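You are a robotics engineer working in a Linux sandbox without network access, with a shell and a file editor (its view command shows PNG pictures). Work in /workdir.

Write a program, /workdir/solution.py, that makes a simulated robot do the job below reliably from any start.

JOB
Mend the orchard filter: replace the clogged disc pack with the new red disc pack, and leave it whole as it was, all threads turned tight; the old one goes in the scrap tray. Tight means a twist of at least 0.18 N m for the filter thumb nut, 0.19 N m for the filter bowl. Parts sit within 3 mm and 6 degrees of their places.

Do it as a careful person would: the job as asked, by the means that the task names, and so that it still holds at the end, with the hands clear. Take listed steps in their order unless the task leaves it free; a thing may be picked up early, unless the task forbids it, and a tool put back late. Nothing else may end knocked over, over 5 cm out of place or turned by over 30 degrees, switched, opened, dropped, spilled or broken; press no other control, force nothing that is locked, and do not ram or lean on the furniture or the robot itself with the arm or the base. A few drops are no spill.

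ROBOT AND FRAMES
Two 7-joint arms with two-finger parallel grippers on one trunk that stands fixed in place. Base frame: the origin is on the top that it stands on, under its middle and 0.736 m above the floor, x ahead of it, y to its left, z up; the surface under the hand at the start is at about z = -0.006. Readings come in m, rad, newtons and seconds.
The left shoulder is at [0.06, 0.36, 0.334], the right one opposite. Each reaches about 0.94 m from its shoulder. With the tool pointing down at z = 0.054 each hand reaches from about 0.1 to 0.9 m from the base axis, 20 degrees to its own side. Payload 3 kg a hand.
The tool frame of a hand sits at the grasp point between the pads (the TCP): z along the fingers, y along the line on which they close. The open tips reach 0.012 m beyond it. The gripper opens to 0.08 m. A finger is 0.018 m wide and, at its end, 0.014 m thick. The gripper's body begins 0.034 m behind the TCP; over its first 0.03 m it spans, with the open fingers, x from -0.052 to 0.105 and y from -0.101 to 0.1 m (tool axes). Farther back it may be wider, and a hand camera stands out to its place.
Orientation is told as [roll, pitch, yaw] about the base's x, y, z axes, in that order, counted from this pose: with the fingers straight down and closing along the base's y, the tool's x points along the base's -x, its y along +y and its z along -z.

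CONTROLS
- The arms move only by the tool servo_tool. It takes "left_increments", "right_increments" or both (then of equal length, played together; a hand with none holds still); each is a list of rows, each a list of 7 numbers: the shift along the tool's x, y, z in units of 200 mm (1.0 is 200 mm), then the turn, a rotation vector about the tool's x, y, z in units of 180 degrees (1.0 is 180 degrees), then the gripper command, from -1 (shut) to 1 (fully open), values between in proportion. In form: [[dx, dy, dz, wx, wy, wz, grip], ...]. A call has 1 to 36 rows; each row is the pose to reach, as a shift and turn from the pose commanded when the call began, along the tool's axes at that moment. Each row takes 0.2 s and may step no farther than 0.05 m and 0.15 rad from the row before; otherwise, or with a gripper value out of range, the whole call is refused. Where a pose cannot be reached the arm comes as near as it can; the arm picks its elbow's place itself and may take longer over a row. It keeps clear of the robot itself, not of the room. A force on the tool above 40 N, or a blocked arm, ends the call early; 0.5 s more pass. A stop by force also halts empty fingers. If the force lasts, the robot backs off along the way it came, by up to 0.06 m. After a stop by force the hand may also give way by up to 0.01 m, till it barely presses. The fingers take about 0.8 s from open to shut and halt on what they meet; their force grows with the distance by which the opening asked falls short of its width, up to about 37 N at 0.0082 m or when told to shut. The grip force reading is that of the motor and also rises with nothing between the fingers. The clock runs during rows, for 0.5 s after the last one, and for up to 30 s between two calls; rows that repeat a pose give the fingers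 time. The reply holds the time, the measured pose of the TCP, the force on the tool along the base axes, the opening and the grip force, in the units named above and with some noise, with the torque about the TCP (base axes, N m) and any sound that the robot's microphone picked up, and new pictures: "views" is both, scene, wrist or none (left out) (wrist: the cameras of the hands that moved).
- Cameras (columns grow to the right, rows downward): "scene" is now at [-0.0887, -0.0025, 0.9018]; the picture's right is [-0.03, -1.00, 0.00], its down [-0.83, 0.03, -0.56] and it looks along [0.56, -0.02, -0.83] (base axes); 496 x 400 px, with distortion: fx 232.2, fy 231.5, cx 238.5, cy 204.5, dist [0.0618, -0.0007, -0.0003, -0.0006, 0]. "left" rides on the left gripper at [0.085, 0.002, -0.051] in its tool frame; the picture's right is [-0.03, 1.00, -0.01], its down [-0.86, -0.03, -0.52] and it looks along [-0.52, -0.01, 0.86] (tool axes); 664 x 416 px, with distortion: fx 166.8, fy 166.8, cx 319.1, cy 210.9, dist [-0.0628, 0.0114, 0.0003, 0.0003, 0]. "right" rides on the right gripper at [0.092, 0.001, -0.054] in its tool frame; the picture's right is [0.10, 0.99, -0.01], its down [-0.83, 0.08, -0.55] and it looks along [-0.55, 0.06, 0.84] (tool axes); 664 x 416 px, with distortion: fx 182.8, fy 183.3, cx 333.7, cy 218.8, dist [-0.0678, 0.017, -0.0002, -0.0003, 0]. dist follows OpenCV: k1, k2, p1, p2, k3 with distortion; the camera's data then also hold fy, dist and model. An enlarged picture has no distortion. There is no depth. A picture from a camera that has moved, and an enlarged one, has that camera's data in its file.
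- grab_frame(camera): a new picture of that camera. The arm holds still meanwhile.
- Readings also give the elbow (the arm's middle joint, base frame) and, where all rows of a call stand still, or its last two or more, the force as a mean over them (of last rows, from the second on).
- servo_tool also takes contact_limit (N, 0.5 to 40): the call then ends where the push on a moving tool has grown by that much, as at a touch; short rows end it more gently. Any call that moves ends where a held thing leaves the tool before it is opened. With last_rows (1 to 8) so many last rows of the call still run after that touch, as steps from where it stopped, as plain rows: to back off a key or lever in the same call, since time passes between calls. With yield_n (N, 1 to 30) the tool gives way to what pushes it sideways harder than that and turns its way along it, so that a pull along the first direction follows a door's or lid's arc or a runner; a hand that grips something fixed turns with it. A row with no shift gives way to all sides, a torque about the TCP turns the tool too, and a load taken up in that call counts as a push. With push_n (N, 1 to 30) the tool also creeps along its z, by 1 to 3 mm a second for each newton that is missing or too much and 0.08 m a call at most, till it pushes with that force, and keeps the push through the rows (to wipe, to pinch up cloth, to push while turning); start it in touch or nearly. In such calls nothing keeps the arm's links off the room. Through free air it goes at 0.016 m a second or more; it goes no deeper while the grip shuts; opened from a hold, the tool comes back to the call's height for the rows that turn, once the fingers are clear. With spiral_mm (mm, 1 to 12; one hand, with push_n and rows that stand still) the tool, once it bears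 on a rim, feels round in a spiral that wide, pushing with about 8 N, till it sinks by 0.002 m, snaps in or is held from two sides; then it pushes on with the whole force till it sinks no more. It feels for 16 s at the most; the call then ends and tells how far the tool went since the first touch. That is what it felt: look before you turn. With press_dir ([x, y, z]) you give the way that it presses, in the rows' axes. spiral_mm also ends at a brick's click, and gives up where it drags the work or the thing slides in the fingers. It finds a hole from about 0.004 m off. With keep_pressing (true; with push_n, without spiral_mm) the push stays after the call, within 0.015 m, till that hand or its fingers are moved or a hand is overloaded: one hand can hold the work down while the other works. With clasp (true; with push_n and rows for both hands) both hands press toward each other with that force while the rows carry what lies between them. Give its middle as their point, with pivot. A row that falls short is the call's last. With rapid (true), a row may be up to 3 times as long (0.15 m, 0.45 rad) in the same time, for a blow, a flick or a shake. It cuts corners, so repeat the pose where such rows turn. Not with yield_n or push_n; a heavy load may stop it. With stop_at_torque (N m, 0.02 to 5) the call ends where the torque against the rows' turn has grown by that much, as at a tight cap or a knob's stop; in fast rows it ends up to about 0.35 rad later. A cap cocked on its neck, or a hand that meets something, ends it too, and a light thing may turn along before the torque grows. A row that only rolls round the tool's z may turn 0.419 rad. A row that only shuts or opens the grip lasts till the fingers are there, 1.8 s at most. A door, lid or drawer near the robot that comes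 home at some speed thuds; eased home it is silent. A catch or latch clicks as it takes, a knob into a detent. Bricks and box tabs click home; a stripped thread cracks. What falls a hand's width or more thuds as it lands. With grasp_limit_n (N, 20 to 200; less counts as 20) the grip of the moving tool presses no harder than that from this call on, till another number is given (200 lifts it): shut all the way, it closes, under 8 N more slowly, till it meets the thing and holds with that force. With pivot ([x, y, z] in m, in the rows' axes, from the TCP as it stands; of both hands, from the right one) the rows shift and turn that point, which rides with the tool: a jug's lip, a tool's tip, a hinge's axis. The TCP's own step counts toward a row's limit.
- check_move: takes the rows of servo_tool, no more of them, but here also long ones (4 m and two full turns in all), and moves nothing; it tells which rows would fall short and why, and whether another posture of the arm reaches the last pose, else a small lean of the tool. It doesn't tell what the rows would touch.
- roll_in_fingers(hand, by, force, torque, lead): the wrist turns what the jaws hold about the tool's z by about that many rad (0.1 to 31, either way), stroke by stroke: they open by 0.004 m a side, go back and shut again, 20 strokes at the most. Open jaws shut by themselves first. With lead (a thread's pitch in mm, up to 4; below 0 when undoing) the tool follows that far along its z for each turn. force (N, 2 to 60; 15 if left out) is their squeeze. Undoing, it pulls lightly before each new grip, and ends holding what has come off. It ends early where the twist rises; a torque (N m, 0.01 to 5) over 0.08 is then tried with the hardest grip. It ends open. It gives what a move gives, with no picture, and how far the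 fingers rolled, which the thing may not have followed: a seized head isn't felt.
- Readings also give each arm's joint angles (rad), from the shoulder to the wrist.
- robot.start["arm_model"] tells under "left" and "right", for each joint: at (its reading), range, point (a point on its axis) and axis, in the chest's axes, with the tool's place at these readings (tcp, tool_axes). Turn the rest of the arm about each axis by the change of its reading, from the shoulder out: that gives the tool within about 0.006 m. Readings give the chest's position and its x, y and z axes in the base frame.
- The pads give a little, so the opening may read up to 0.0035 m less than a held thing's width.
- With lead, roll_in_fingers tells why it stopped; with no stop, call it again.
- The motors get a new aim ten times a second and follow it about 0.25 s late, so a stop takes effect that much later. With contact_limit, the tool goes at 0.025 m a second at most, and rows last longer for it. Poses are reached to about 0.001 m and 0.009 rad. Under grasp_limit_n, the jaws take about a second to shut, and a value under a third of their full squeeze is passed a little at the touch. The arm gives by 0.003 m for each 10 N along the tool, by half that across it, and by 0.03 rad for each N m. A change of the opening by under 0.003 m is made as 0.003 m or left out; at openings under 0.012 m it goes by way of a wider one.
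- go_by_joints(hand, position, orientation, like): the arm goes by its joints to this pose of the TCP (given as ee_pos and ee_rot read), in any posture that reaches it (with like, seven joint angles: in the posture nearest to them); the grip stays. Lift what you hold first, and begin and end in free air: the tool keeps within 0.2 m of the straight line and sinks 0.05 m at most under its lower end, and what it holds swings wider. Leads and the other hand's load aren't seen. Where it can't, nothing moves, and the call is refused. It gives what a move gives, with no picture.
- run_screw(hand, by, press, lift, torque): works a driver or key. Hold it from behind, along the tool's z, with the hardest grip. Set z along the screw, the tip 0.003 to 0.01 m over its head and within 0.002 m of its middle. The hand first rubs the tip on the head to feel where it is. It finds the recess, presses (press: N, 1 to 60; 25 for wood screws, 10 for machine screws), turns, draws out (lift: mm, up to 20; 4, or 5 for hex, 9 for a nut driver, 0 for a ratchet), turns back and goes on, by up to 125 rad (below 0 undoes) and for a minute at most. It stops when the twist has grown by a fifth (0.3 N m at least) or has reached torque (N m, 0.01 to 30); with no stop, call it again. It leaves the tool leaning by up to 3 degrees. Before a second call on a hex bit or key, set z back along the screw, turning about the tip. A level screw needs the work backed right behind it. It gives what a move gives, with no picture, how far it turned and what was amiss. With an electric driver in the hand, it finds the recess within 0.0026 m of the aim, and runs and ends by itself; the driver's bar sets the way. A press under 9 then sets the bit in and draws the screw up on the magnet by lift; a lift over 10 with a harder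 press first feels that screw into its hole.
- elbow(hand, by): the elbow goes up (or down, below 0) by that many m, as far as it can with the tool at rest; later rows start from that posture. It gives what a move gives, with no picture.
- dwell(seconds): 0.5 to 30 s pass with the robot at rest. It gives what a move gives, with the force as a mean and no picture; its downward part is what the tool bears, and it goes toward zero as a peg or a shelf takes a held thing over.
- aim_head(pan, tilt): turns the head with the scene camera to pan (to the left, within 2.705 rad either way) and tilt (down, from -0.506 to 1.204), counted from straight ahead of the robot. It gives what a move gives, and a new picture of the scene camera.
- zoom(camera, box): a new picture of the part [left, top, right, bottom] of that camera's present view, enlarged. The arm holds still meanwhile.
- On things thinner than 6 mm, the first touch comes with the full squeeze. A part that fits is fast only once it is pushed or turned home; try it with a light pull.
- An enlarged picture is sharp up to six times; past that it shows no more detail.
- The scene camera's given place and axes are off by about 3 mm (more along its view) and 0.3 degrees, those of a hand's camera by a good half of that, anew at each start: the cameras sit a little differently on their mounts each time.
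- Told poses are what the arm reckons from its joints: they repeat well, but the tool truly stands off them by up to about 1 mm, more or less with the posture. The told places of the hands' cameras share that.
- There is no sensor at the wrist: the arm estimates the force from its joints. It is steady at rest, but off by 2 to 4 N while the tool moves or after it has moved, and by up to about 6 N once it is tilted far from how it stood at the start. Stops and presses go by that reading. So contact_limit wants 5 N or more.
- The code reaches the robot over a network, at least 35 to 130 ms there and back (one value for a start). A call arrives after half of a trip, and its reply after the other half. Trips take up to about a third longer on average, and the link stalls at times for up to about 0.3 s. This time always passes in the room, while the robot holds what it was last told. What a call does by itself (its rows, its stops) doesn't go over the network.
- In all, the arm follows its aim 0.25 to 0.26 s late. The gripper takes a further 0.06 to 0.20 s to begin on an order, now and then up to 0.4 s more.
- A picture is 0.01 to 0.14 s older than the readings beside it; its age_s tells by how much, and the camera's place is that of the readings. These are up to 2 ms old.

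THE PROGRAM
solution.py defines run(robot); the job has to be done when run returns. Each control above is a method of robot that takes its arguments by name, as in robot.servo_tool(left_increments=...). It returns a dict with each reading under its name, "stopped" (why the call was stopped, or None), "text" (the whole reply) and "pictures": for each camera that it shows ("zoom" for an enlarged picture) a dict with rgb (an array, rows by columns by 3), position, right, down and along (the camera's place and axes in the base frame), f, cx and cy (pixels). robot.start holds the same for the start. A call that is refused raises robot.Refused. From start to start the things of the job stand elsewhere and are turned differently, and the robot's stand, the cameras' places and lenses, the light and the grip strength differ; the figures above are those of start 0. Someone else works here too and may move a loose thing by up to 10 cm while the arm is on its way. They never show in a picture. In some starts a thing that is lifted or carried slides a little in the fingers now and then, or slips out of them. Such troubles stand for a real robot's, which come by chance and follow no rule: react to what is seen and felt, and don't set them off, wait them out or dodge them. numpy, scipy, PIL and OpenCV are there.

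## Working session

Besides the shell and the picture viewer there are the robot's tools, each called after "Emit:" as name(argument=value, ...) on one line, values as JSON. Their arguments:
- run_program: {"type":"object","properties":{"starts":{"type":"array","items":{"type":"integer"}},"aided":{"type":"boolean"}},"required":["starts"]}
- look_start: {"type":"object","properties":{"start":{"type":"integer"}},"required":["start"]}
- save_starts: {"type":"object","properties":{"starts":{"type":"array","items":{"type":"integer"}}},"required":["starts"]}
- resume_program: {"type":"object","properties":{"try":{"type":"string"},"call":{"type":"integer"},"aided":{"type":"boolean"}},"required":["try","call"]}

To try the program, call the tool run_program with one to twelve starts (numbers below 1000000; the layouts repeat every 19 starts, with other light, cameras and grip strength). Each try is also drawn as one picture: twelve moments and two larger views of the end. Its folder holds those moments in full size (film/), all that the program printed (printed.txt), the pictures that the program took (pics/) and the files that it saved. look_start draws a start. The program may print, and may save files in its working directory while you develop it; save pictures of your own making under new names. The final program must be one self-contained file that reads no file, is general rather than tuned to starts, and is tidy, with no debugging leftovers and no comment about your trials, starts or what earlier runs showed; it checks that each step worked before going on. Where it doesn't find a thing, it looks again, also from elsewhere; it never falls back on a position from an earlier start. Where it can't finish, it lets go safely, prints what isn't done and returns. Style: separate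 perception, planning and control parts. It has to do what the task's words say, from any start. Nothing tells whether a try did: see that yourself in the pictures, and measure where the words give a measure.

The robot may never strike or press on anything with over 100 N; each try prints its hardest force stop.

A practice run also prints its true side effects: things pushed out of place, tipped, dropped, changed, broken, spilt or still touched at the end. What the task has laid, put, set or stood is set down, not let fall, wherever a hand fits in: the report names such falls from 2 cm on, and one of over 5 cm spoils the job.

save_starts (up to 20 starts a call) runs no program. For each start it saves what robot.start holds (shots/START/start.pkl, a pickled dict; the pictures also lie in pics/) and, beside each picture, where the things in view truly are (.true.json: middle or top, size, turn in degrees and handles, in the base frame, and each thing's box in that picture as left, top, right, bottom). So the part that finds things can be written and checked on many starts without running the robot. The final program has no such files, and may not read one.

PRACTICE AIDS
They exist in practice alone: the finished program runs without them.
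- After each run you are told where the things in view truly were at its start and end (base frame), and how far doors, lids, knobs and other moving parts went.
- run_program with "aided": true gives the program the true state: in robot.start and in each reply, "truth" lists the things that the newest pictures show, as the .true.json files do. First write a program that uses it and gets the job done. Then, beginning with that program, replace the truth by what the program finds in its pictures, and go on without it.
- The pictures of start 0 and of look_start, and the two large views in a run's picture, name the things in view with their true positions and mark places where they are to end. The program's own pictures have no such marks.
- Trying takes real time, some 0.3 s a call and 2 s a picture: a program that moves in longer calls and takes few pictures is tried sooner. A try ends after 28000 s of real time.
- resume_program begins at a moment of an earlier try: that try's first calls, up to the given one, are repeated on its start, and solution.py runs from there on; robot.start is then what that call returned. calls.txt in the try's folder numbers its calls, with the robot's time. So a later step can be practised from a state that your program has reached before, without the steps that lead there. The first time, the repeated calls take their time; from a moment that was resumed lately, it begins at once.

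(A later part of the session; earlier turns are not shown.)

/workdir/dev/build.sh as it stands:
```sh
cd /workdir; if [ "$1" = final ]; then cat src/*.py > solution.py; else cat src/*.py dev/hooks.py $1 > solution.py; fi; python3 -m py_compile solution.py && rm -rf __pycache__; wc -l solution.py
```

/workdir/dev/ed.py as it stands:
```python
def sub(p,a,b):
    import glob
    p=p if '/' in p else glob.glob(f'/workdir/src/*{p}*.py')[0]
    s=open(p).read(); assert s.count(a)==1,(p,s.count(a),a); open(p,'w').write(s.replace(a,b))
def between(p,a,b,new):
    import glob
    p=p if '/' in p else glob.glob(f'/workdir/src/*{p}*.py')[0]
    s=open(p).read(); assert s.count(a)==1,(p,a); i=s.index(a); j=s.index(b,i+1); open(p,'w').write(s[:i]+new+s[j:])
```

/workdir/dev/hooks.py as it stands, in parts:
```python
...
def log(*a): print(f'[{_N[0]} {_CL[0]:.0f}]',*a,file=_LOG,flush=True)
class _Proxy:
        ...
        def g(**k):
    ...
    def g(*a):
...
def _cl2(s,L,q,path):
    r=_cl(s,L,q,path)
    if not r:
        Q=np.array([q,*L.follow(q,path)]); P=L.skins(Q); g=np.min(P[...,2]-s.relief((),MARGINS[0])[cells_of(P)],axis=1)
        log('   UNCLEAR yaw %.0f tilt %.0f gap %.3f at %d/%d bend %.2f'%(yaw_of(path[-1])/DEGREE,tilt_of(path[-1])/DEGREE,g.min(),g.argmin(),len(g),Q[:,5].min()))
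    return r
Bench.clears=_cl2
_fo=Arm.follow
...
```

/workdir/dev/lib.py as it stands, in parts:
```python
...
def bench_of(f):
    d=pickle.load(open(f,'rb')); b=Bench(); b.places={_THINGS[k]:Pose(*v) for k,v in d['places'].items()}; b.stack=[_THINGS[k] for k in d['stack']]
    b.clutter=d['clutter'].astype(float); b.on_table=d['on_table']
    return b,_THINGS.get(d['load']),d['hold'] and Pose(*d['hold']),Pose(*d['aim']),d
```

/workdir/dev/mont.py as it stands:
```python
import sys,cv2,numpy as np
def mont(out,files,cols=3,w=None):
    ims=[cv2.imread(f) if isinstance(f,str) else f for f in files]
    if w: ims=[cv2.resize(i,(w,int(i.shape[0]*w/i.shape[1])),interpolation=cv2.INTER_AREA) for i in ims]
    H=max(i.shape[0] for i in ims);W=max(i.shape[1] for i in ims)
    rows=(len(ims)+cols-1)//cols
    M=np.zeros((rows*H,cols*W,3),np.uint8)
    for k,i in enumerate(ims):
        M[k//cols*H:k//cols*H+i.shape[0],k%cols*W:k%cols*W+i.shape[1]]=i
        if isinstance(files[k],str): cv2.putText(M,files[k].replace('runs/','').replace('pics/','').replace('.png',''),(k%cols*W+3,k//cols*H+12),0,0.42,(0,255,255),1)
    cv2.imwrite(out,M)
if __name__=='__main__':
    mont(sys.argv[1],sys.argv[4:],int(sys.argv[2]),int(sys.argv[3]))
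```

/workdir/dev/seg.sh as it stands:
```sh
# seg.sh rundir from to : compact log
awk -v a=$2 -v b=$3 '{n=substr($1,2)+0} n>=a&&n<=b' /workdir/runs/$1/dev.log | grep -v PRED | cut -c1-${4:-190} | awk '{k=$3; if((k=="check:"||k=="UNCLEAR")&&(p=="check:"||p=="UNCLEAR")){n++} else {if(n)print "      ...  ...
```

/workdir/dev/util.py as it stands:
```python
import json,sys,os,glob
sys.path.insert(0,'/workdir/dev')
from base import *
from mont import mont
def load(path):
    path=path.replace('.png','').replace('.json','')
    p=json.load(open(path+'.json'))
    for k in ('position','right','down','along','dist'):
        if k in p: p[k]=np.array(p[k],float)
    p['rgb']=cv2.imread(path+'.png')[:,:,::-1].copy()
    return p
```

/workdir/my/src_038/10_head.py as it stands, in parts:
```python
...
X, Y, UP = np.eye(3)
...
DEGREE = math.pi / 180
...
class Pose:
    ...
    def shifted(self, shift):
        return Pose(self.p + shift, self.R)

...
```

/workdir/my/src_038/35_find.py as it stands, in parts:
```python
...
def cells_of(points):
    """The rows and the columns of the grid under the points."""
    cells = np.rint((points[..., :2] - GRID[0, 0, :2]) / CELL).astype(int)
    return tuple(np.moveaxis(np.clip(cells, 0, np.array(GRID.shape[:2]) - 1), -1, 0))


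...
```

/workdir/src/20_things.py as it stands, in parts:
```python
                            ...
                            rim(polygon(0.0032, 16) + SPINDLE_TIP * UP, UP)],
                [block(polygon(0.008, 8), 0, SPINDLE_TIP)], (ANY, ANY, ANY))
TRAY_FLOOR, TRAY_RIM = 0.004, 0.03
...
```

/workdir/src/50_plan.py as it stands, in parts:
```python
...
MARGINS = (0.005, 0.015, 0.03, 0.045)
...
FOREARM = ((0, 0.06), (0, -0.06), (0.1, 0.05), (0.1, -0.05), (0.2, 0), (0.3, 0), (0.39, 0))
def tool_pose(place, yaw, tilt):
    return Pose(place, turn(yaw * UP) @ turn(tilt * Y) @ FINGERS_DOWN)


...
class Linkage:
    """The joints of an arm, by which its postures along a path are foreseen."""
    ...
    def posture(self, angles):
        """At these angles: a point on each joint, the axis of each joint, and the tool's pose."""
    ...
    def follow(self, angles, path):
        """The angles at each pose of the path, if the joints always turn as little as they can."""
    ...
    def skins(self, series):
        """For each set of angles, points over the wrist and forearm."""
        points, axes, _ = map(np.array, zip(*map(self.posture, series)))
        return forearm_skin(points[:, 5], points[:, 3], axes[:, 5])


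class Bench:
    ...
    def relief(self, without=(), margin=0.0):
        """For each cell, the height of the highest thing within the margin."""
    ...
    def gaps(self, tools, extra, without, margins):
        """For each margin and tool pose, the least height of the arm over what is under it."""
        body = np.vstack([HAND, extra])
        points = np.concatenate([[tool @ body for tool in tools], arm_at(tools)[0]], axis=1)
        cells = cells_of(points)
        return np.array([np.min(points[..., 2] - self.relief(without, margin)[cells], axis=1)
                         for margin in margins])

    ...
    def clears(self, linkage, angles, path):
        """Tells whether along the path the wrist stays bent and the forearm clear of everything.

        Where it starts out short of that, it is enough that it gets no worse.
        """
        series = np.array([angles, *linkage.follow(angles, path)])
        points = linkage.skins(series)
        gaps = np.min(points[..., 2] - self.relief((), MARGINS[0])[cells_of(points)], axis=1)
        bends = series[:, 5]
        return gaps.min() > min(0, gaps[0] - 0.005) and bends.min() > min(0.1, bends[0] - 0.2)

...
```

```bash
cd /workdir && sh dev/seg.sh 042_start200 372 386 | cut -c1-190; echo; grep -v -E "PRED|UNCLEAR" runs/042_start202/dev.log | grep -B34 -m1 "no good hold" | cut -c1-170; echo; grep -v -E "PRED" runs/042_start202/dev.log | grep -A16 -m1 "install thumb" | cut -c1-170; echo; grep -v -E "PRED" runs/042_start203/dev.log | grep -B8 -A10 -m1 "no footing" | cut -c1-190
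```

```text
[372 562]    at [360. 240. 122.] yaw -15 tilt 30 gaps [115.  98.  75.  64.] q [ 1.   0.8 -0.1  1.4  0.6  1.2  0.9]
[374 563]    find_loose collar [0.18, 0.23] NONE 1.1s
[377 573]    OFFAIM mm [3.4 0.3 1.1] mrad [-16.3  -1.4  43.8] F [ 2.4 -1.6 -0.2] q [ 1.1  0.3  0.3  1.8 -0.7  1.  -1.3]
[378 574]    OFFAIM mm [3.3 0.3 1. ] mrad [-16.3  -1.4  43.8] F [ 2.4 -1.7 -0.2] q [ 1.1  0.3  0.3  1.8 -0.7  1.  -1.3]
[379 575] TROUBLE the arm was held up
[379 575] install collar
[383 583]    at [ 456. -114.  144.] yaw 5 tilt 0 gaps [115. 115. 115. 115.] q [ 0.6 -0.  -0.1  2.5 -0.   0.7  0.5]
[385 584]    find_upright collar [0.75] NONE 0.1s
[385 584] pick_up collar

[443 567]    at [310. 240. 173.] yaw 0 tilt 30 gaps [184.  36.  27.   8.] q [-1.6 -0.9  2.4  1.4  0.9  1.5  0.6]
[445 568]    find_loose blue disc pack [0.93, 0.95] off [ 1.6  0.1 10.8] lean 0.0  1.3s
[446 570] elbow     elbow [-1.8 -0.8  2.7  1.4  0.7  1.4  0.7] None
[447 570]    check:  row 24, 25, 26, 27, 28, 29, 30 (row 24: the arm would meet the other arm; short by 0.036 m and 0.0 rad; another posture o
[448 570]    check:  row 12, 21, 22, 23, 24, 25, 26, 27, 28, 29, 30 (row 12: the arm would meet the other arm; short by 0.005 m and 0.122 rad;
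[449 570]    check:  row 26, 27, 28, 29, 30, 31, 32 (row 26: the arm would meet the other arm; short by 0.035 m and 0.0 rad; another posture o
[450 570]    check:  row 12, 13, 14, 15, 16, 17, 18, 19, 20, 21, 22, 23, 24, 25, 26, 27, 28, 29, 30 (row 12: the arm would meet the other arm;
[451 570]    check:  row 29, 30, 31, 32, 33, 34, 35 (row 29: the arm would meet the other arm; short by 0.034 m and 0.0 rad; another posture o
[452 570]    check:  row 12, 13, 14, 15, 16, 17, 18, 19, 20, 21, 22, 23, 24, 25, 26, 27, 28, 29, 30, 31 (row 12: the arm would meet the other 
[453 570]    check:  row 16, 17, 18, 19 (row 16: the arm would meet the other arm; short by 0.034 m and 0.0 rad; another posture of the arm re
[454 570]    check:  row 12, 13, 14, 15, 16, 17, 18, 19, 20, 21, 22, 23, 24, 25, 26, 27, 28, 29, 30, 31, 32, 33 (row 12: the arm would meet th
[455 570]    check:  row 17, 18, 19, 20 (row 17: the arm would meet the other arm; short by 0.034 m and 0.0 rad; another posture of the arm re
[456 570]    check:  row 13, 14, 15, 16, 17, 18, 19, 20, 21, 22, 23, 24, 25, 26, 27, 28, 29, 30, 31, 32, 33, 34, 35 (row 13: the arm would mee
[457 570]    check:  row 22, 23, 24, 25, 26, 27, 28 (row 22: the arm would meet the other arm; short by 0.035 m and 0.0 rad; another posture o
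[458 570]    check:  row 11, 19, 20, 21, 22, 23, 24, 25, 26, 27, 28 (row 11: the arm would meet the other arm; short by 0.005 m and 0.105 rad;
[459 570]    check:  row 26, 27, 28, 29, 30, 31, 32 (row 26: the arm would meet the other arm; short by 0.035 m and 0.0 rad; another posture o
[460 570]    check:  row 12, 13, 21, 22, 23, 24, 25, 26, 27, 28, 29, 30 (row 12: the arm would meet the other arm; short by 0.002 m and 0.052 
[461 570]    check:  row 19, 20, 21, 22 (row 19: the arm would meet the other arm; short by 0.036 m and 0.0 rad; another posture of the arm re
[462 570]    check:  row 7, 8, 9, 10, 11, 12, 13, 14, 15, 16, 17, 18, 19 (row 7: the arm would meet the other arm; short by 0.004 m and 0.175 
[463 570]    check:  row 15, 16, 17, 18, 19, 20, 21, 22, 23, 24 (row 15: the arm would meet the other arm; short by 0.006 m and 0.087 rad; ano
[464 570]    check:  row 15, 16, 17, 18, 19, 20, 21, 22, 23, 24 (row 15: the arm would meet the other arm; short by 0.012 m and 0.0 rad; anoth
[465 570]    check:  row 21, 22, 23, 24 (row 21: the arm would meet the other arm; short by 0.036 m and 0.0 rad; another posture of the arm re
[466 570]    check:  row 7, 8, 9, 10, 11, 12, 13, 14, 15, 16, 17, 18, 19, 20, 21, 22, 23, 24 (row 7: the arm would meet the other arm; short b
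[467 570]    check:  row 21, 23, 24, 25, 26 (row 21: the arm would meet the other arm; short by 0.001 m and 0.07 rad; another posture of the a
[468 570]    check:  row 8, 9, 10, 11, 12, 13, 14, 15, 16, 17, 18, 19, 20, 21, 22, 23, 24, 25, 26 (row 8: the arm would meet the other arm; sh
[469 570]    check:  row 26, 27, 28, 29, 30, 31, 32, 33 (row 26: the arm would meet the other arm; short by 0.012 m and 0.0 rad; another postu
[470 570]    check:  row 12, 13, 14, 19, 20, 21, 22, 23, 24, 25, 26, 27, 28, 29, 30, 31, 32 (row 12: the arm would meet the other arm; short b
[472 576]    at [261. 241.  17.] yaw 25 tilt 22 gaps [  28.   19.   19. -189.] q [-1.6 -0.8  2.6  1.6  0.7  1.2  0.4]
[474 577]    find_loose blue disc pack [0.81, 0.88] off [ 0.  -0.2 11.3] lean 2.1  1.3s
[480 586]    find_held blue disc pack [0.77] hold [-3.4 -0.1  8.8] tilt 24.9 (was [-3.1 -0.2  8. ] 24.1)  0.1s
[480 586] park blue disc pack
[481 587] elbow     elbow [-1.6 -0.8  2.8  1.6  0.6  1.2  0.4] None
[483 588]    at [260. 240.  19.] yaw 30 tilt 25 gaps [  35.   35.   28. -225.] q [-1.6 -0.9  2.7  1.5  0.6  1.3  0.3]
[484 591]     servo_tool stopped in row 11 (right hand): TOUCH z 18.6 F [-1.   0.7  0.1] Tz 0.34 w 0.041
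[486 594] TROUBLE the hand gets no good hold of the blue disc pack

[704 783] install thumb nut
[704 783] pick_up thumb nut
[706 785] elbow     elbow [-2.   0.2  2.8  2.7 -0.1  0.7 -2.7] None
[708 789]    at [ 635. -191.  215.] yaw 120 tilt 30 gaps [159. 147.  30.  18.] q [-1.9 -0.4  2.4  2.1 -0.4  0.8 -1.4]
[710 790]    find_loose thumb nut [0.01, 0.03] NONE 0.8s
[711 792] elbow     elbow [-2.2 -0.3  2.6  2.1 -0.5  0.8 -1.3] None
[713 794]    at [ 635. -191.  258.] yaw 120 tilt 30 gaps [182. 182.  74.  62.] q [-2.1 -0.3  2.4  2.  -0.5  0.9 -1.4]
[716 796] elbow     elbow [-2.1 -0.3  2.4  2.  -0.5  0.9 -1.4] None
[718 798]    at [ 660. -258.  319.] yaw 105 tilt 30 gaps [110. 110.  75.  75.] q [-2.1 -0.3  2.4  1.9 -0.4  1.1 -1.3]
[720 798]    find_loose thumb nut [0.38, 0.88] off [-0.3  0.1 10. ] lean 89.8 ERR [-0.8  0.1 -3.6] lean 89.8/90 0.8s
[721 800] elbow     elbow [-2.1 -0.3  2.4  1.9 -0.4  1.1 -1.3] None
[721 800]    UNCLEAR yaw 14 tilt 44 gap -0.114 at 24/25 bend 1.14
[721 800]    UNCLEAR yaw 14 tilt 44 gap -0.023 at 23/24 bend 0.97
[721 800] TROUBLE the arm has no room to get there
[722 801] elbow     elbow [-2.1 -0.3  2.4  1.9 -0.4  1.1 -1.3] None
[724 806]    at [ 400. -600.  420.] yaw 0 tilt 0 gaps [170. 170. 170. 170.] q [-2.5  0.9  2.2  2.3 -0.6  1.5 -0.1]
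[726 810] elbow     elbow [-2.8  0.7  2.4  2.3 -0.5  1.4 -0.2] None

[602 850]    at [ 600. -100.  134.] yaw 120 tilt 63 gaps [96. 68. 59. 50.] q [-1.5 -1.   2.   2.  -0.2  0.9 -1.2]
[603 852]     servo_tool the right forearm leant on something, up to 41 N|hardest press of base, trunk or arm so far: 39 N|stopped in row 8 (right hand): the arm was blocked (forearm on some
[604 854]     servo_tool the right forearm leant on something, up to 7 N|hardest press of base, trunk or arm so far: 39 N z 196.4 F [ 1.6 -0.3 -0.4] Tz -0.68 w 0.0309
[604 854] survey
[605 856] elbow     elbow [-2.1 -0.5  2.8  1.9 -1.   1.2 -0.8] None
[607 861]     servo_tool hardest press of base, trunk or arm so far: 39 N z 419.9 F [ 1.3  0.2 -0.4] Tz -0.13 w 0.0309
[608 862]     servo_tool hardest press of base, trunk or arm so far: 39 N z 420.0 F [ 0.5  0.8 -1.2] Tz -0.09 w 0.0309
[608 862]    at [ 400. -600.  420.] yaw 0 tilt 0 gaps [170. 170. 170. 170.] q [-2.5  0.9  2.2  2.3 -0.6  1.5 -0. ]
[609 862] TROUBLE the bowl found no footing
[609 862] install bowl
[610 865]     servo_tool hardest press of base, trunk or arm so far: 39 N z 419.7 F [ 0.5  0.7 -1.3] Tz -0.09 w 0.0309
[611 865]    find_held bowl [0.85] hold [-5.5 -0.   3.3] tilt 62.1 (was [-5.6 -0.   3.2] 63.1) ERR [1.6 0.5 0. ] lean 62.0/61 0.1s
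[611 865] park bowl
[612 866] elbow     elbow [-2.8  0.7  2.4  2.3 -0.4  1.4 -0.2] None
[614 872]     servo_tool hardest press of base, trunk or arm so far: 39 N z 186.0 F [0.4 0.2 1.4] Tz -0.11 w 0.0309
[615 874]     servo_tool hardest press of base, trunk or arm so far: 39 N z 172.5 F [ 0.4 -1.8 -0.3] Tz -0.24 w 0.0309
[615 874]    at [ 620. -100.  134.] yaw 150 tilt 62 gaps [89. 89. 69. 60.] q [-1.8 -0.6  2.3  2.1 -1.3  0.6 -0.8]
[616 877]     servo_tool hardest press of base, trunk or arm so far: 39 N|stopped in row 12 (right hand): the force on the tool changed by as much as was asked; the commanded pose now lies o
[617 878]     servo_tool hardest press of base, trunk or arm so far: 39 N z 133.1 F [ 0.3 -0.4  1.3] Tz -0.37 w 0.0469
```

```bash
cd /workdir && cat > dev/t30.py <<'E'
exec(open('/workdir/dev/lib.py').read())
ims=[]
for f in sys.argv[1:]:
    b,load_,hold,aim,d=bench_of(f)
    r=b.relief()-b.table
    im=cv2.applyColorMap(np.clip(np.sqrt(np.maximum(r,0)/0.28)*255,0,255).astype(np.uint8),cv2.COLORMAP_JET); im[~b.on_table]//=2
    im=cv2.resize(im[::-1,::-1],None,fx=2.5,fy=2.5,interpolation=0)
    sc=d['scene'][1]['rgb'][:,:,::-1]; ims.append(np.hstack([im,cv2.resize(sc,(im.shape[1],im.shape[0]))]))
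cv2.imwrite('/workdir/my/t30.png',np.vstack(ims))
E
n=$(grep -A30 -m1 "install thumb" runs/042_start202/dev.log | grep -m1 TROUBLE | sed -E 's/\[([0-9]+).*/\1/'); python3 dev/t30.py runs/042_start204/b317.pkl runs/042_start202/b$n.pkl
```

```text
(no output)
```

View /workdir/my/t30.png

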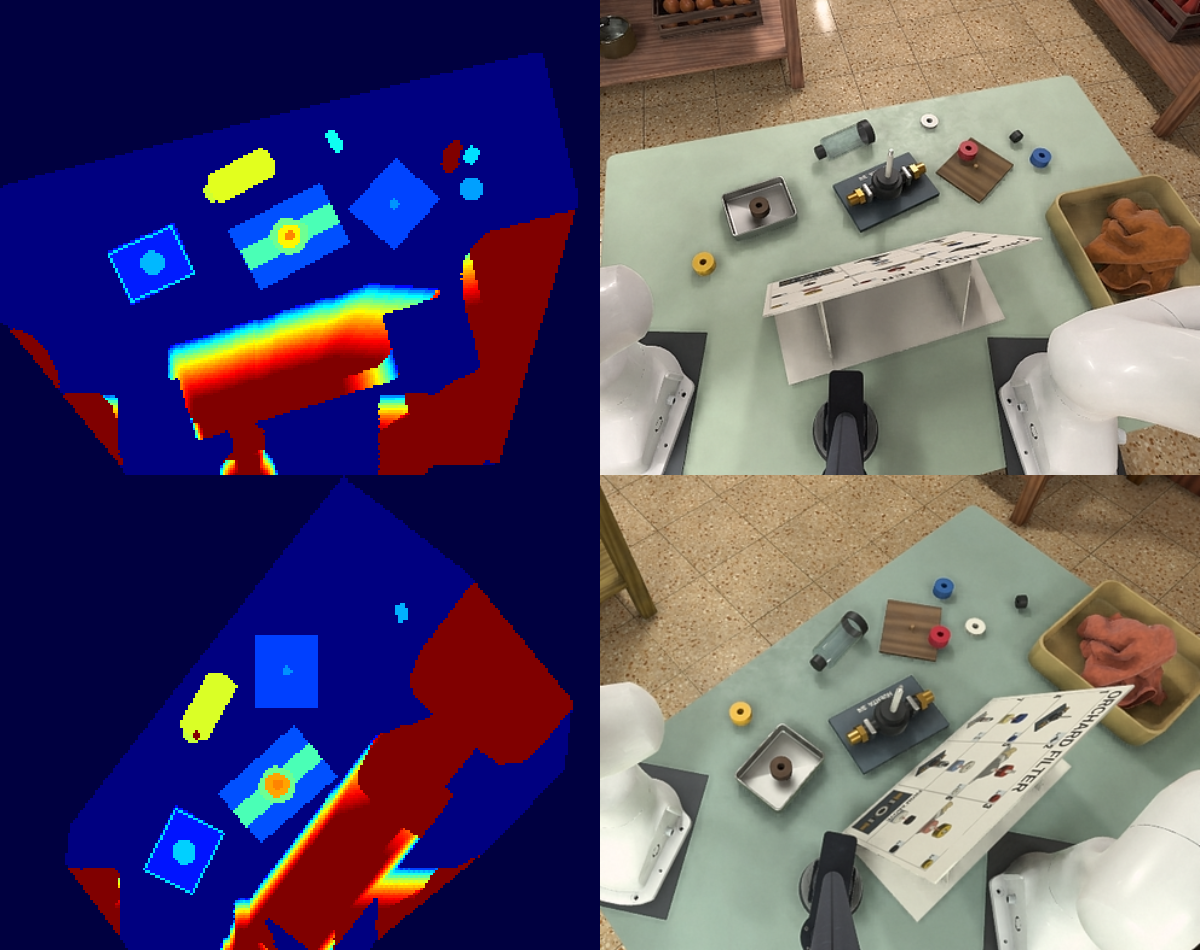

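```bash
cd /workdir && python3 - <<'E'
import glob,re
for f in sorted(glob.glob('runs/0[34]*_start*/dev.log')):
    if f<'runs/033': continue
    Q=[(l.split(']')[0],[float(x) for x in l.rsplit('q [',1)[1].strip(' ]\n').split()]) for l in open(f) if '   at [' in l and 'q [' in l]
    m=max((abs(q[2]) for _,q in Q),default=0)
    if m>1.0: print(f,m,next(n for n,q in Q if abs(q[2])>1.0),sum(abs(q[2])>1.0 for _,q in Q))
E
grep -h "leant" runs/03[3-9]_start*/dev.log runs/04*_start*/dev.log -c | paste -sd' '; grep -l leant runs/03[3-9]_start*/dev.log runs/04*_start*/dev.log; grep -h -A3 "go_by_joints" runs/042_start202/dev.log | head -12 | cut -c1-150;  grep -v -E "PRED" runs/042_start202/dev.log | grep -A22 -m1 "go_by_joints" | cut -c1-170
```

```text
runs/035_start35/dev.log 1.1 [128 215 2
runs/035_start41/dev.log 1.2 [348 516 1
runs/036_start102/dev.log 1.2 [382 571 1
runs/036_start106/dev.log 1.1 [488 727 1
runs/036_start117/dev.log 1.4 [296 465 3
runs/042_start200/dev.log 2.5 [110 214 4
runs/042_start202/dev.log 2.7 [106 200 70
runs/042_start203/dev.log 2.5 [54 102 57
0 0 0 0 0 0 0 0 0 0 0 0 0 0 0 0 0 0 0 0 0 0 0 0 0 0 0 0 0 0 0 0 0 0 0 1 2 0 1
runs/042_start202/dev.log
runs/042_start203/dev.log
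runs/042_start205/dev.log
[823 934] go_by_joints     elbow [ 0.  -0.5 -0.5  2.3 -0.3  1.3 -0.4] None
[823 934] install thumb nut
[827 944]    PRED wrist 2 mid 2 elbow 3 q6 -0.01
[827 944]    at [328. -57. 157.] yaw 205 tilt 0 gaps [43. 35. 35. 16.] q [ 1.3 -0.2 -0.5  2.7 -0.2  0.7 -2.6]
--
[931 1084] go_by_joints     elbow [ 0.  -0.5 -0.5  2.3 -0.3  1.3 -0.4] None
[931 1084] install thumb nut
[935 1093]    PRED wrist 2 mid 3 elbow 3 q6 0.01
[935 1093]    at [328. -57. 157.] yaw 205 tilt 0 gaps [43. 35. 35. 16.] q [ 1.3 -0.2 -0.5  2.7 -0.2  0.7 -2.6]
--
[1039 1243] go_by_joints     elbow [ 0.  -0.5 -0.5  2.3 -0.3  1.3 -0.4] None
[1039 1243] install thumb nut
[823 934] go_by_joints     elbow [ 0.  -0.5 -0.5  2.3 -0.3  1.3 -0.4] None
[823 934] install thumb nut
[827 944]    at [328. -57. 157.] yaw 205 tilt 0 gaps [43. 35. 35. 16.] q [ 1.3 -0.2 -0.5  2.7 -0.2  0.7 -2.6]
[829 944]    find_upright thumb nut [0.34] NONE 0.1s
[829 944] pick_up thumb nut
[832 950]    at [315.  -8. 258.] yaw 105 tilt 30 gaps [169. 169. 169. 150.] q [ 1.1 -0.   0.   2.3 -0.4  1.3 -0.6]
[836 957]    at [403. -87. 111.] yaw 0 tilt 30 gaps [60. 60. 34. -3.] q [ 0.8  0.4 -0.2  2.1  0.4  1.1  0.3]
[838 957]    find_loose thumb nut [0.31, 0.69] off [11.9 -7.7 33.3] lean 88.2 ERR [-307.8  211.    19.6] lean 88.2/90 0.8s
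[838 957] TROUBLE the arm has no room to get there
[841 964]    at [385. 131. 126.] yaw 150 tilt 30 gaps [110. 104.  75.  69.] q [ 1.1  0.5  0.   2.  -0.7  0.9 -0.9]
[843 965]    find_loose thumb nut [0.32, 0.95] off [-5.9 -2.3 41.4] lean 88.9 ERR [-250.5  410.    27.8] lean 88.9/90 0.8s
[843 965] TROUBLE the arm has no room to get there
[845 968]    at [502.  68. 141.] yaw 135 tilt 30 gaps [54. 54. 54. 54.] q [ 1.   0.5 -0.   1.9 -0.6  1.  -1. ]
[847 969]    find_loose thumb nut [0.21, 0.53] NONE 0.8s
[850 977]    at [ 400. -600.  420.] yaw 0 tilt 0 gaps [170. 170. 170. 170.] q [ 0.2 -0.6 -0.7  2.3 -0.4  1.4 -0.3]
[854 988]    at [389. 128. 132.] yaw 150 tilt 30 gaps [110. 105.  82.  71.] q [ 1.1  0.5  0.1  2.  -0.7  0.9 -0.9]
[856 989]    find_loose thumb nut [0.33, 0.84] off [-9.7  0.9 42.1] lean 89.0 ERR [-250.5  410.    28.5] lean 89.0/90 0.7s
[856 989] TROUBLE the arm has no room to get there
[858 995]    at [ 657. -252.  109.] yaw 105 tilt 30 gaps [ 110.   87.   29. -134.] q [ 0.6  0.5 -0.2  1.9 -0.6  0.8 -1. ]
[860 995]    find_loose thumb nut [0.35, 0.99] off [ 2.6 -5.  13.9] lean 89.9 ERR [-0.2  0.7  0.2] lean 89.9/90 0.8s
[860 995]    UNCLEAR yaw 14 tilt 44 gap -0.056 at 27/28 bend 0.80
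[860 995]    UNCLEAR yaw 14 tilt 44 gap -0.056 at 18/19 bend 0.80
[860 995] TROUBLE the arm has no room to get there
```

```bash
cd /workdir && grep -B6 -A3 leant runs/042_start205/dev.log | cut -c1-200; grep -B4 -A1 -m1 leant runs/042_start203/dev.log | cut -c1-330; grep -h -E "PRED" runs/042_start20[145]/dev.log | awk '{print $5}' | sort -n | tail -8 | paste -sd' '
```

```text
[31 57] unscrew bowl
[41 79]     servo_tool stopped in row 2 (right hand): TOUCH z 194.0 F [-1.3  1.4 -1.4] Tz 0.0 w 0.0308
[47 90]     servo_tool stopped in row 2 (right hand): TOUCH z 196.8 F [-0.7  1.2 -1.6] Tz 0.02 w 0.0308
[56 106]    find_held bowl [0.81] hold [-0.2 -0.2  5.9] tilt 0.5 (was [-0.3 -0.1  5.8] 0.1) ERR [ 0.5 -0.2 -0.3] lean 0.2/0 0.1s
[59 113]    PRED wrist 1 mid 1 elbow 2 q6 0.00
[59 113]    at [686. -19.  75.] yaw 120 tilt 70 gaps [42. 42. 34. 34.] q [ 1.1  1.1 -0.5  1.2 -0.7  1.3 -1. ]
[60 116]     servo_tool the right forearm leant on something, up to 45 N|hardest press of base, trunk or arm so far: 44 N|stopped in row 12 (right hand): the arm was blocked (forearm on something outs
[61 117]     servo_tool hardest press of base, trunk or arm so far: 44 N z 91.3 F [-1.9  1.8  1.7] Tz 0.15 w 0.0468
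[62 118]     servo_tool hardest press of base, trunk or arm so far: 44 N z 140.8 F [-2.3  2.   0.9] Tz 0.15 w 0.0468
[62 118] TIPPED bowl 0.005
[598 842] park bowl
[599 844] elbow     elbow [-1.5 -0.5  2.7  2.2  0.9  0.9 -2.6] None
[602 850]    PRED wrist 25 mid 50 elbow 78 q6 0.10
[602 850]    at [ 600. -100.  134.] yaw 120 tilt 63 gaps [96. 68. 59. 50.] q [-1.5 -1.   2.   2.  -0.2  0.9 -1.2]
[603 852]     servo_tool the right forearm leant on something, up to 41 N|hardest press of base, trunk or arm so far: 39 N|stopped in row 8 (right hand): the arm was blocked (forearm on something outside); the commanded pose  z 146.3 F [0.4 1.  0.6] Tz -0.42 w 0.0309
[604 854]     servo_tool the right forearm leant on something, up to 7 N|hardest press of base, trunk or arm so far: 39 N z 196.4 F [ 1.6 -0.3 -0.4] Tz -0.68 w 0.0309
5 5 6 6 6 10 16 33
```

```bash
cd /workdir && ls runs/042_start205/b*.pkl | head -3; ls runs/042_start203/b59*.pkl; cat > dev/t35.py <<'E'
exec(open('/workdir/dev/lib.py').read())
st=pickle.load(open('/workdir/shots/0/start.pkl','rb')); L=Linkage(st['arm_model']['right'],st['chest position'])
ims=[]
for f,q,tool in ((sorted(glob.glob('/workdir/runs/042_start205/b*.pkl'))[0],[1.1,1.1,-0.5,1.2,-0.7,1.3,-1.],tool_pose([.686,-.019,.080],120*DEGREE,70*DEGREE)),('/workdir/runs/042_start203/b598.pkl',[-1.5,-1.,2.,2.,-0.2,0.9,-1.2],tool_pose([.6,-.1,.14],120*DEGREE,63*DEGREE))):
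    b,load_,hold,aim,d=bench_of(f)
    q=list(L.follow(np.array(q),[tool.shifted(0.04*UP)]*2+[tool]))[-1]
    P=L.skins([q])[0]; R=b.relief((),0.005); g=(P[:,2]-R[cells_of(P)]).reshape(len(FOREARM),-1); print(np.round(1000*g.min(axis=1))); pts=L.posture(q)[0]; print(pts[[1,3,5]])
    r=b.relief()-b.table
    im=cv2.applyColorMap(np.clip(np.maximum(r,0)/0.28*255,0,255).astype(np.uint8),cv2.COLORMAP_JET); im[~b.on_table]//=2
    im[cells_of(P)]=255; im[cells_of(np.linspace(pts[1],pts[3],30))]=255
    im=cv2.resize(im[::-1,::-1],None,fx=2.5,fy=2.5,interpolation=0)
    sc=d['scene'][1]['rgb'][:,:,::-1]; ims.append(np.hstack([im,cv2.resize(sc,(im.shape[1],im.shape[0]))]))
cv2.imwrite('/workdir/my/t30.png',np.vstack(ims))
E
python3 dev/t35.py
```

```text
runs/042_start205/b171.pkl
runs/042_start205/b204.pkl
runs/042_start205/b221.pkl
runs/042_start203/b598.pkl
[ 54. 182.  16. 165. 205. 276.  61.]
[[ 0.06   -0.3598  0.3339]
 [ 0.2481 -0.0972  0.3819]
 [ 0.5354  0.0985  0.1988]]
[  8. 126. 129. 146. 297.  87. 103.]
[[ 0.06   -0.3598  0.3339]
 [ 0.106  -0.0587  0.4517]
 [ 0.445   0.0058  0.264 ]]
```

View /workdir/my/t30.png

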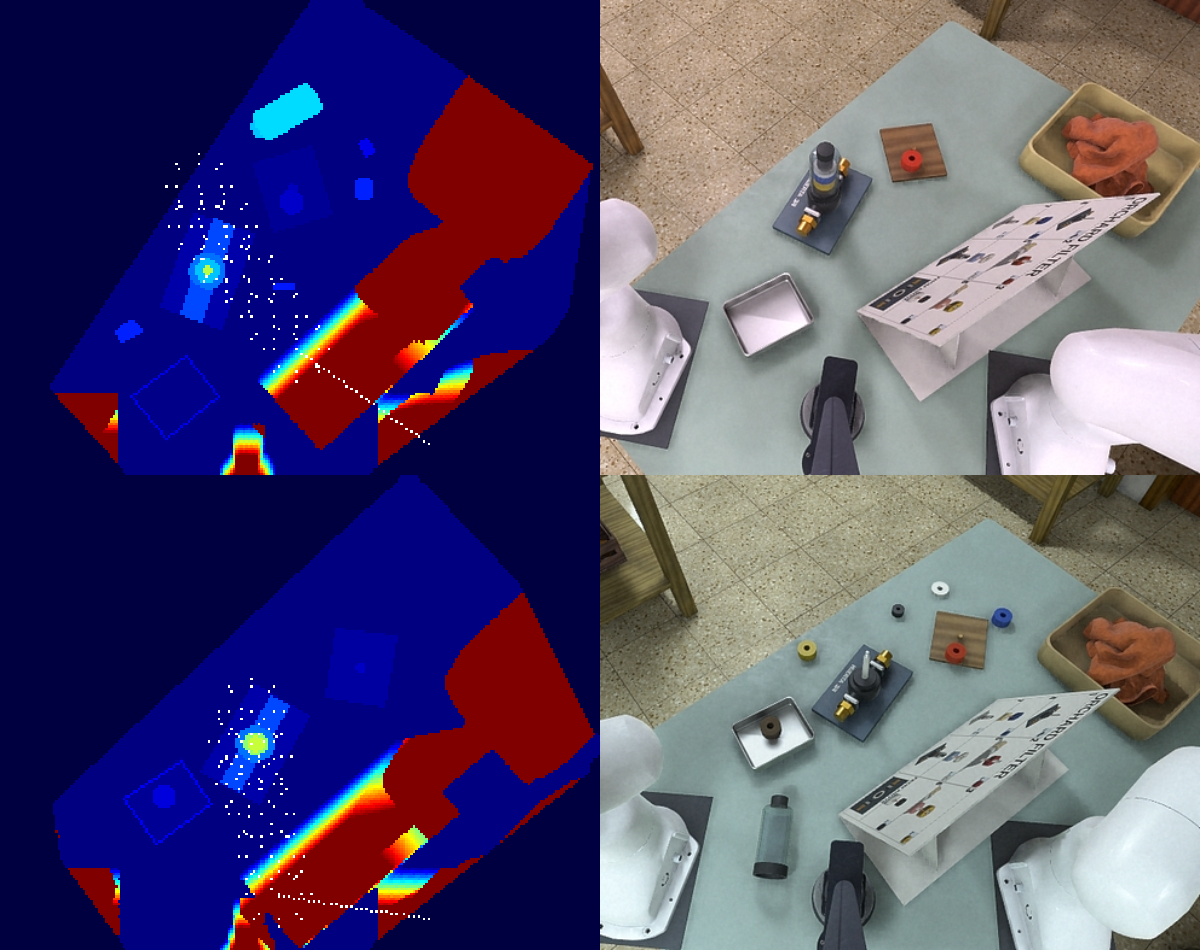

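```bash
cd /workdir && sed -i 's/\[block(polygon(0.008, 8), 0, SPINDLE_TIP)\]/[block(polygon(0.02, 8), 0, SPINDLE_TIP)]/' src/20_things.py && grep -n "SPINDLE_TIP)\]" src/20_things.py && python3 dev/t35.py && OMP_NUM_THREADS=1 python3 dev/t33.py; grep -n "SPINDLE\b" src/*.py
```

```text
91:                [block(polygon(0.02, 8), 0, SPINDLE_TIP)], (ANY, ANY, ANY))
[ 54. 182.   7. 165. 205. 276.  61.]
[[ 0.06   -0.3598  0.3339]
 [ 0.2481 -0.0972  0.3819]
 [ 0.5354  0.0985  0.1988]]
[  8. 113. 117. 134. 297.  87. 103.]
[[ 0.06   -0.3598  0.3339]
 [ 0.106  -0.0587  0.4517]
 [ 0.445   0.0058  0.264 ]]
('bowl', 'lying') {'regular': 63, 'makeshift': 44, 'none': 36}
('bowl', 'upright') {'regular': 138}
('collar', 'lying') {'makeshift': 47, 'regular': 83, 'none': 31}
('collar', 'upright') {'regular': 120, 'none': 17}
('pack', 'lying') {'none': 115, 'makeshift': 153, 'regular': 169}
('pack', 'upright') {'regular': 368, 'none': 66}
('thumb nut', 'lying') {'regular': 84, 'makeshift': 48, 'none': 42}
('thumb nut', 'upright') {'regular': 172, 'none': 28}
src/20_things.py:88:SPINDLE = Thing("spindle", [solid(block(polygon(0.006, 16), STACK_SEAT, 0.138), 0.003),
src/35_find.py:181:    fit = search(picture, SPINDLE.shape, [guess], lattice((0.01, 0.01, 0), 0.0005), 0.0005,
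src/50_plan.py:211:        return {**self.places, SPINDLE: self.places[HEAD], **seats}
src/50_plan.py:281:        without = [part, SPINDLE, *self.stack] if self.on_spindle(pose) else [part]
src/50_plan.py:309:        return self.ranked(tools, part.width + PLAY, [SPINDLE, *self.stack])
```

```bash
cd /workdir && cat > /tmp/e4.py <<'E'
exec(open('/workdir/dev/ed.py').read())
sub('plan','return gaps.min() > min(0, gaps[0] - 0.005)','return gaps.min() > min(0.015, gaps[0] - 0.005)')
sub('/workdir/dev/hooks.py','''    if not r:
        Q=np.array([q,*L.follow(q,path)]); P=L.skins(Q); g=np.min(P[...,2]-s.relief((),MARGINS[0])[cells_of(P)],axis=1)
        log('   UNCLEAR''','''    Q=np.array([q,*L.follow(q,path)]); P=L.skins(Q); g=np.min(P[...,2]-s.relief((),MARGINS[0])[cells_of(P)],axis=1)
    if r and g.min()<0.03: log('   NEAR gap %.3f'%g.min())
    if not r:
        log('   UNCLEAR''')
E
python3 /tmp/e4.py; awk 'length>100{print FILENAME": "FNR}' src/*.py; sh dev/build.sh
```

```text
1816 solution.py
```

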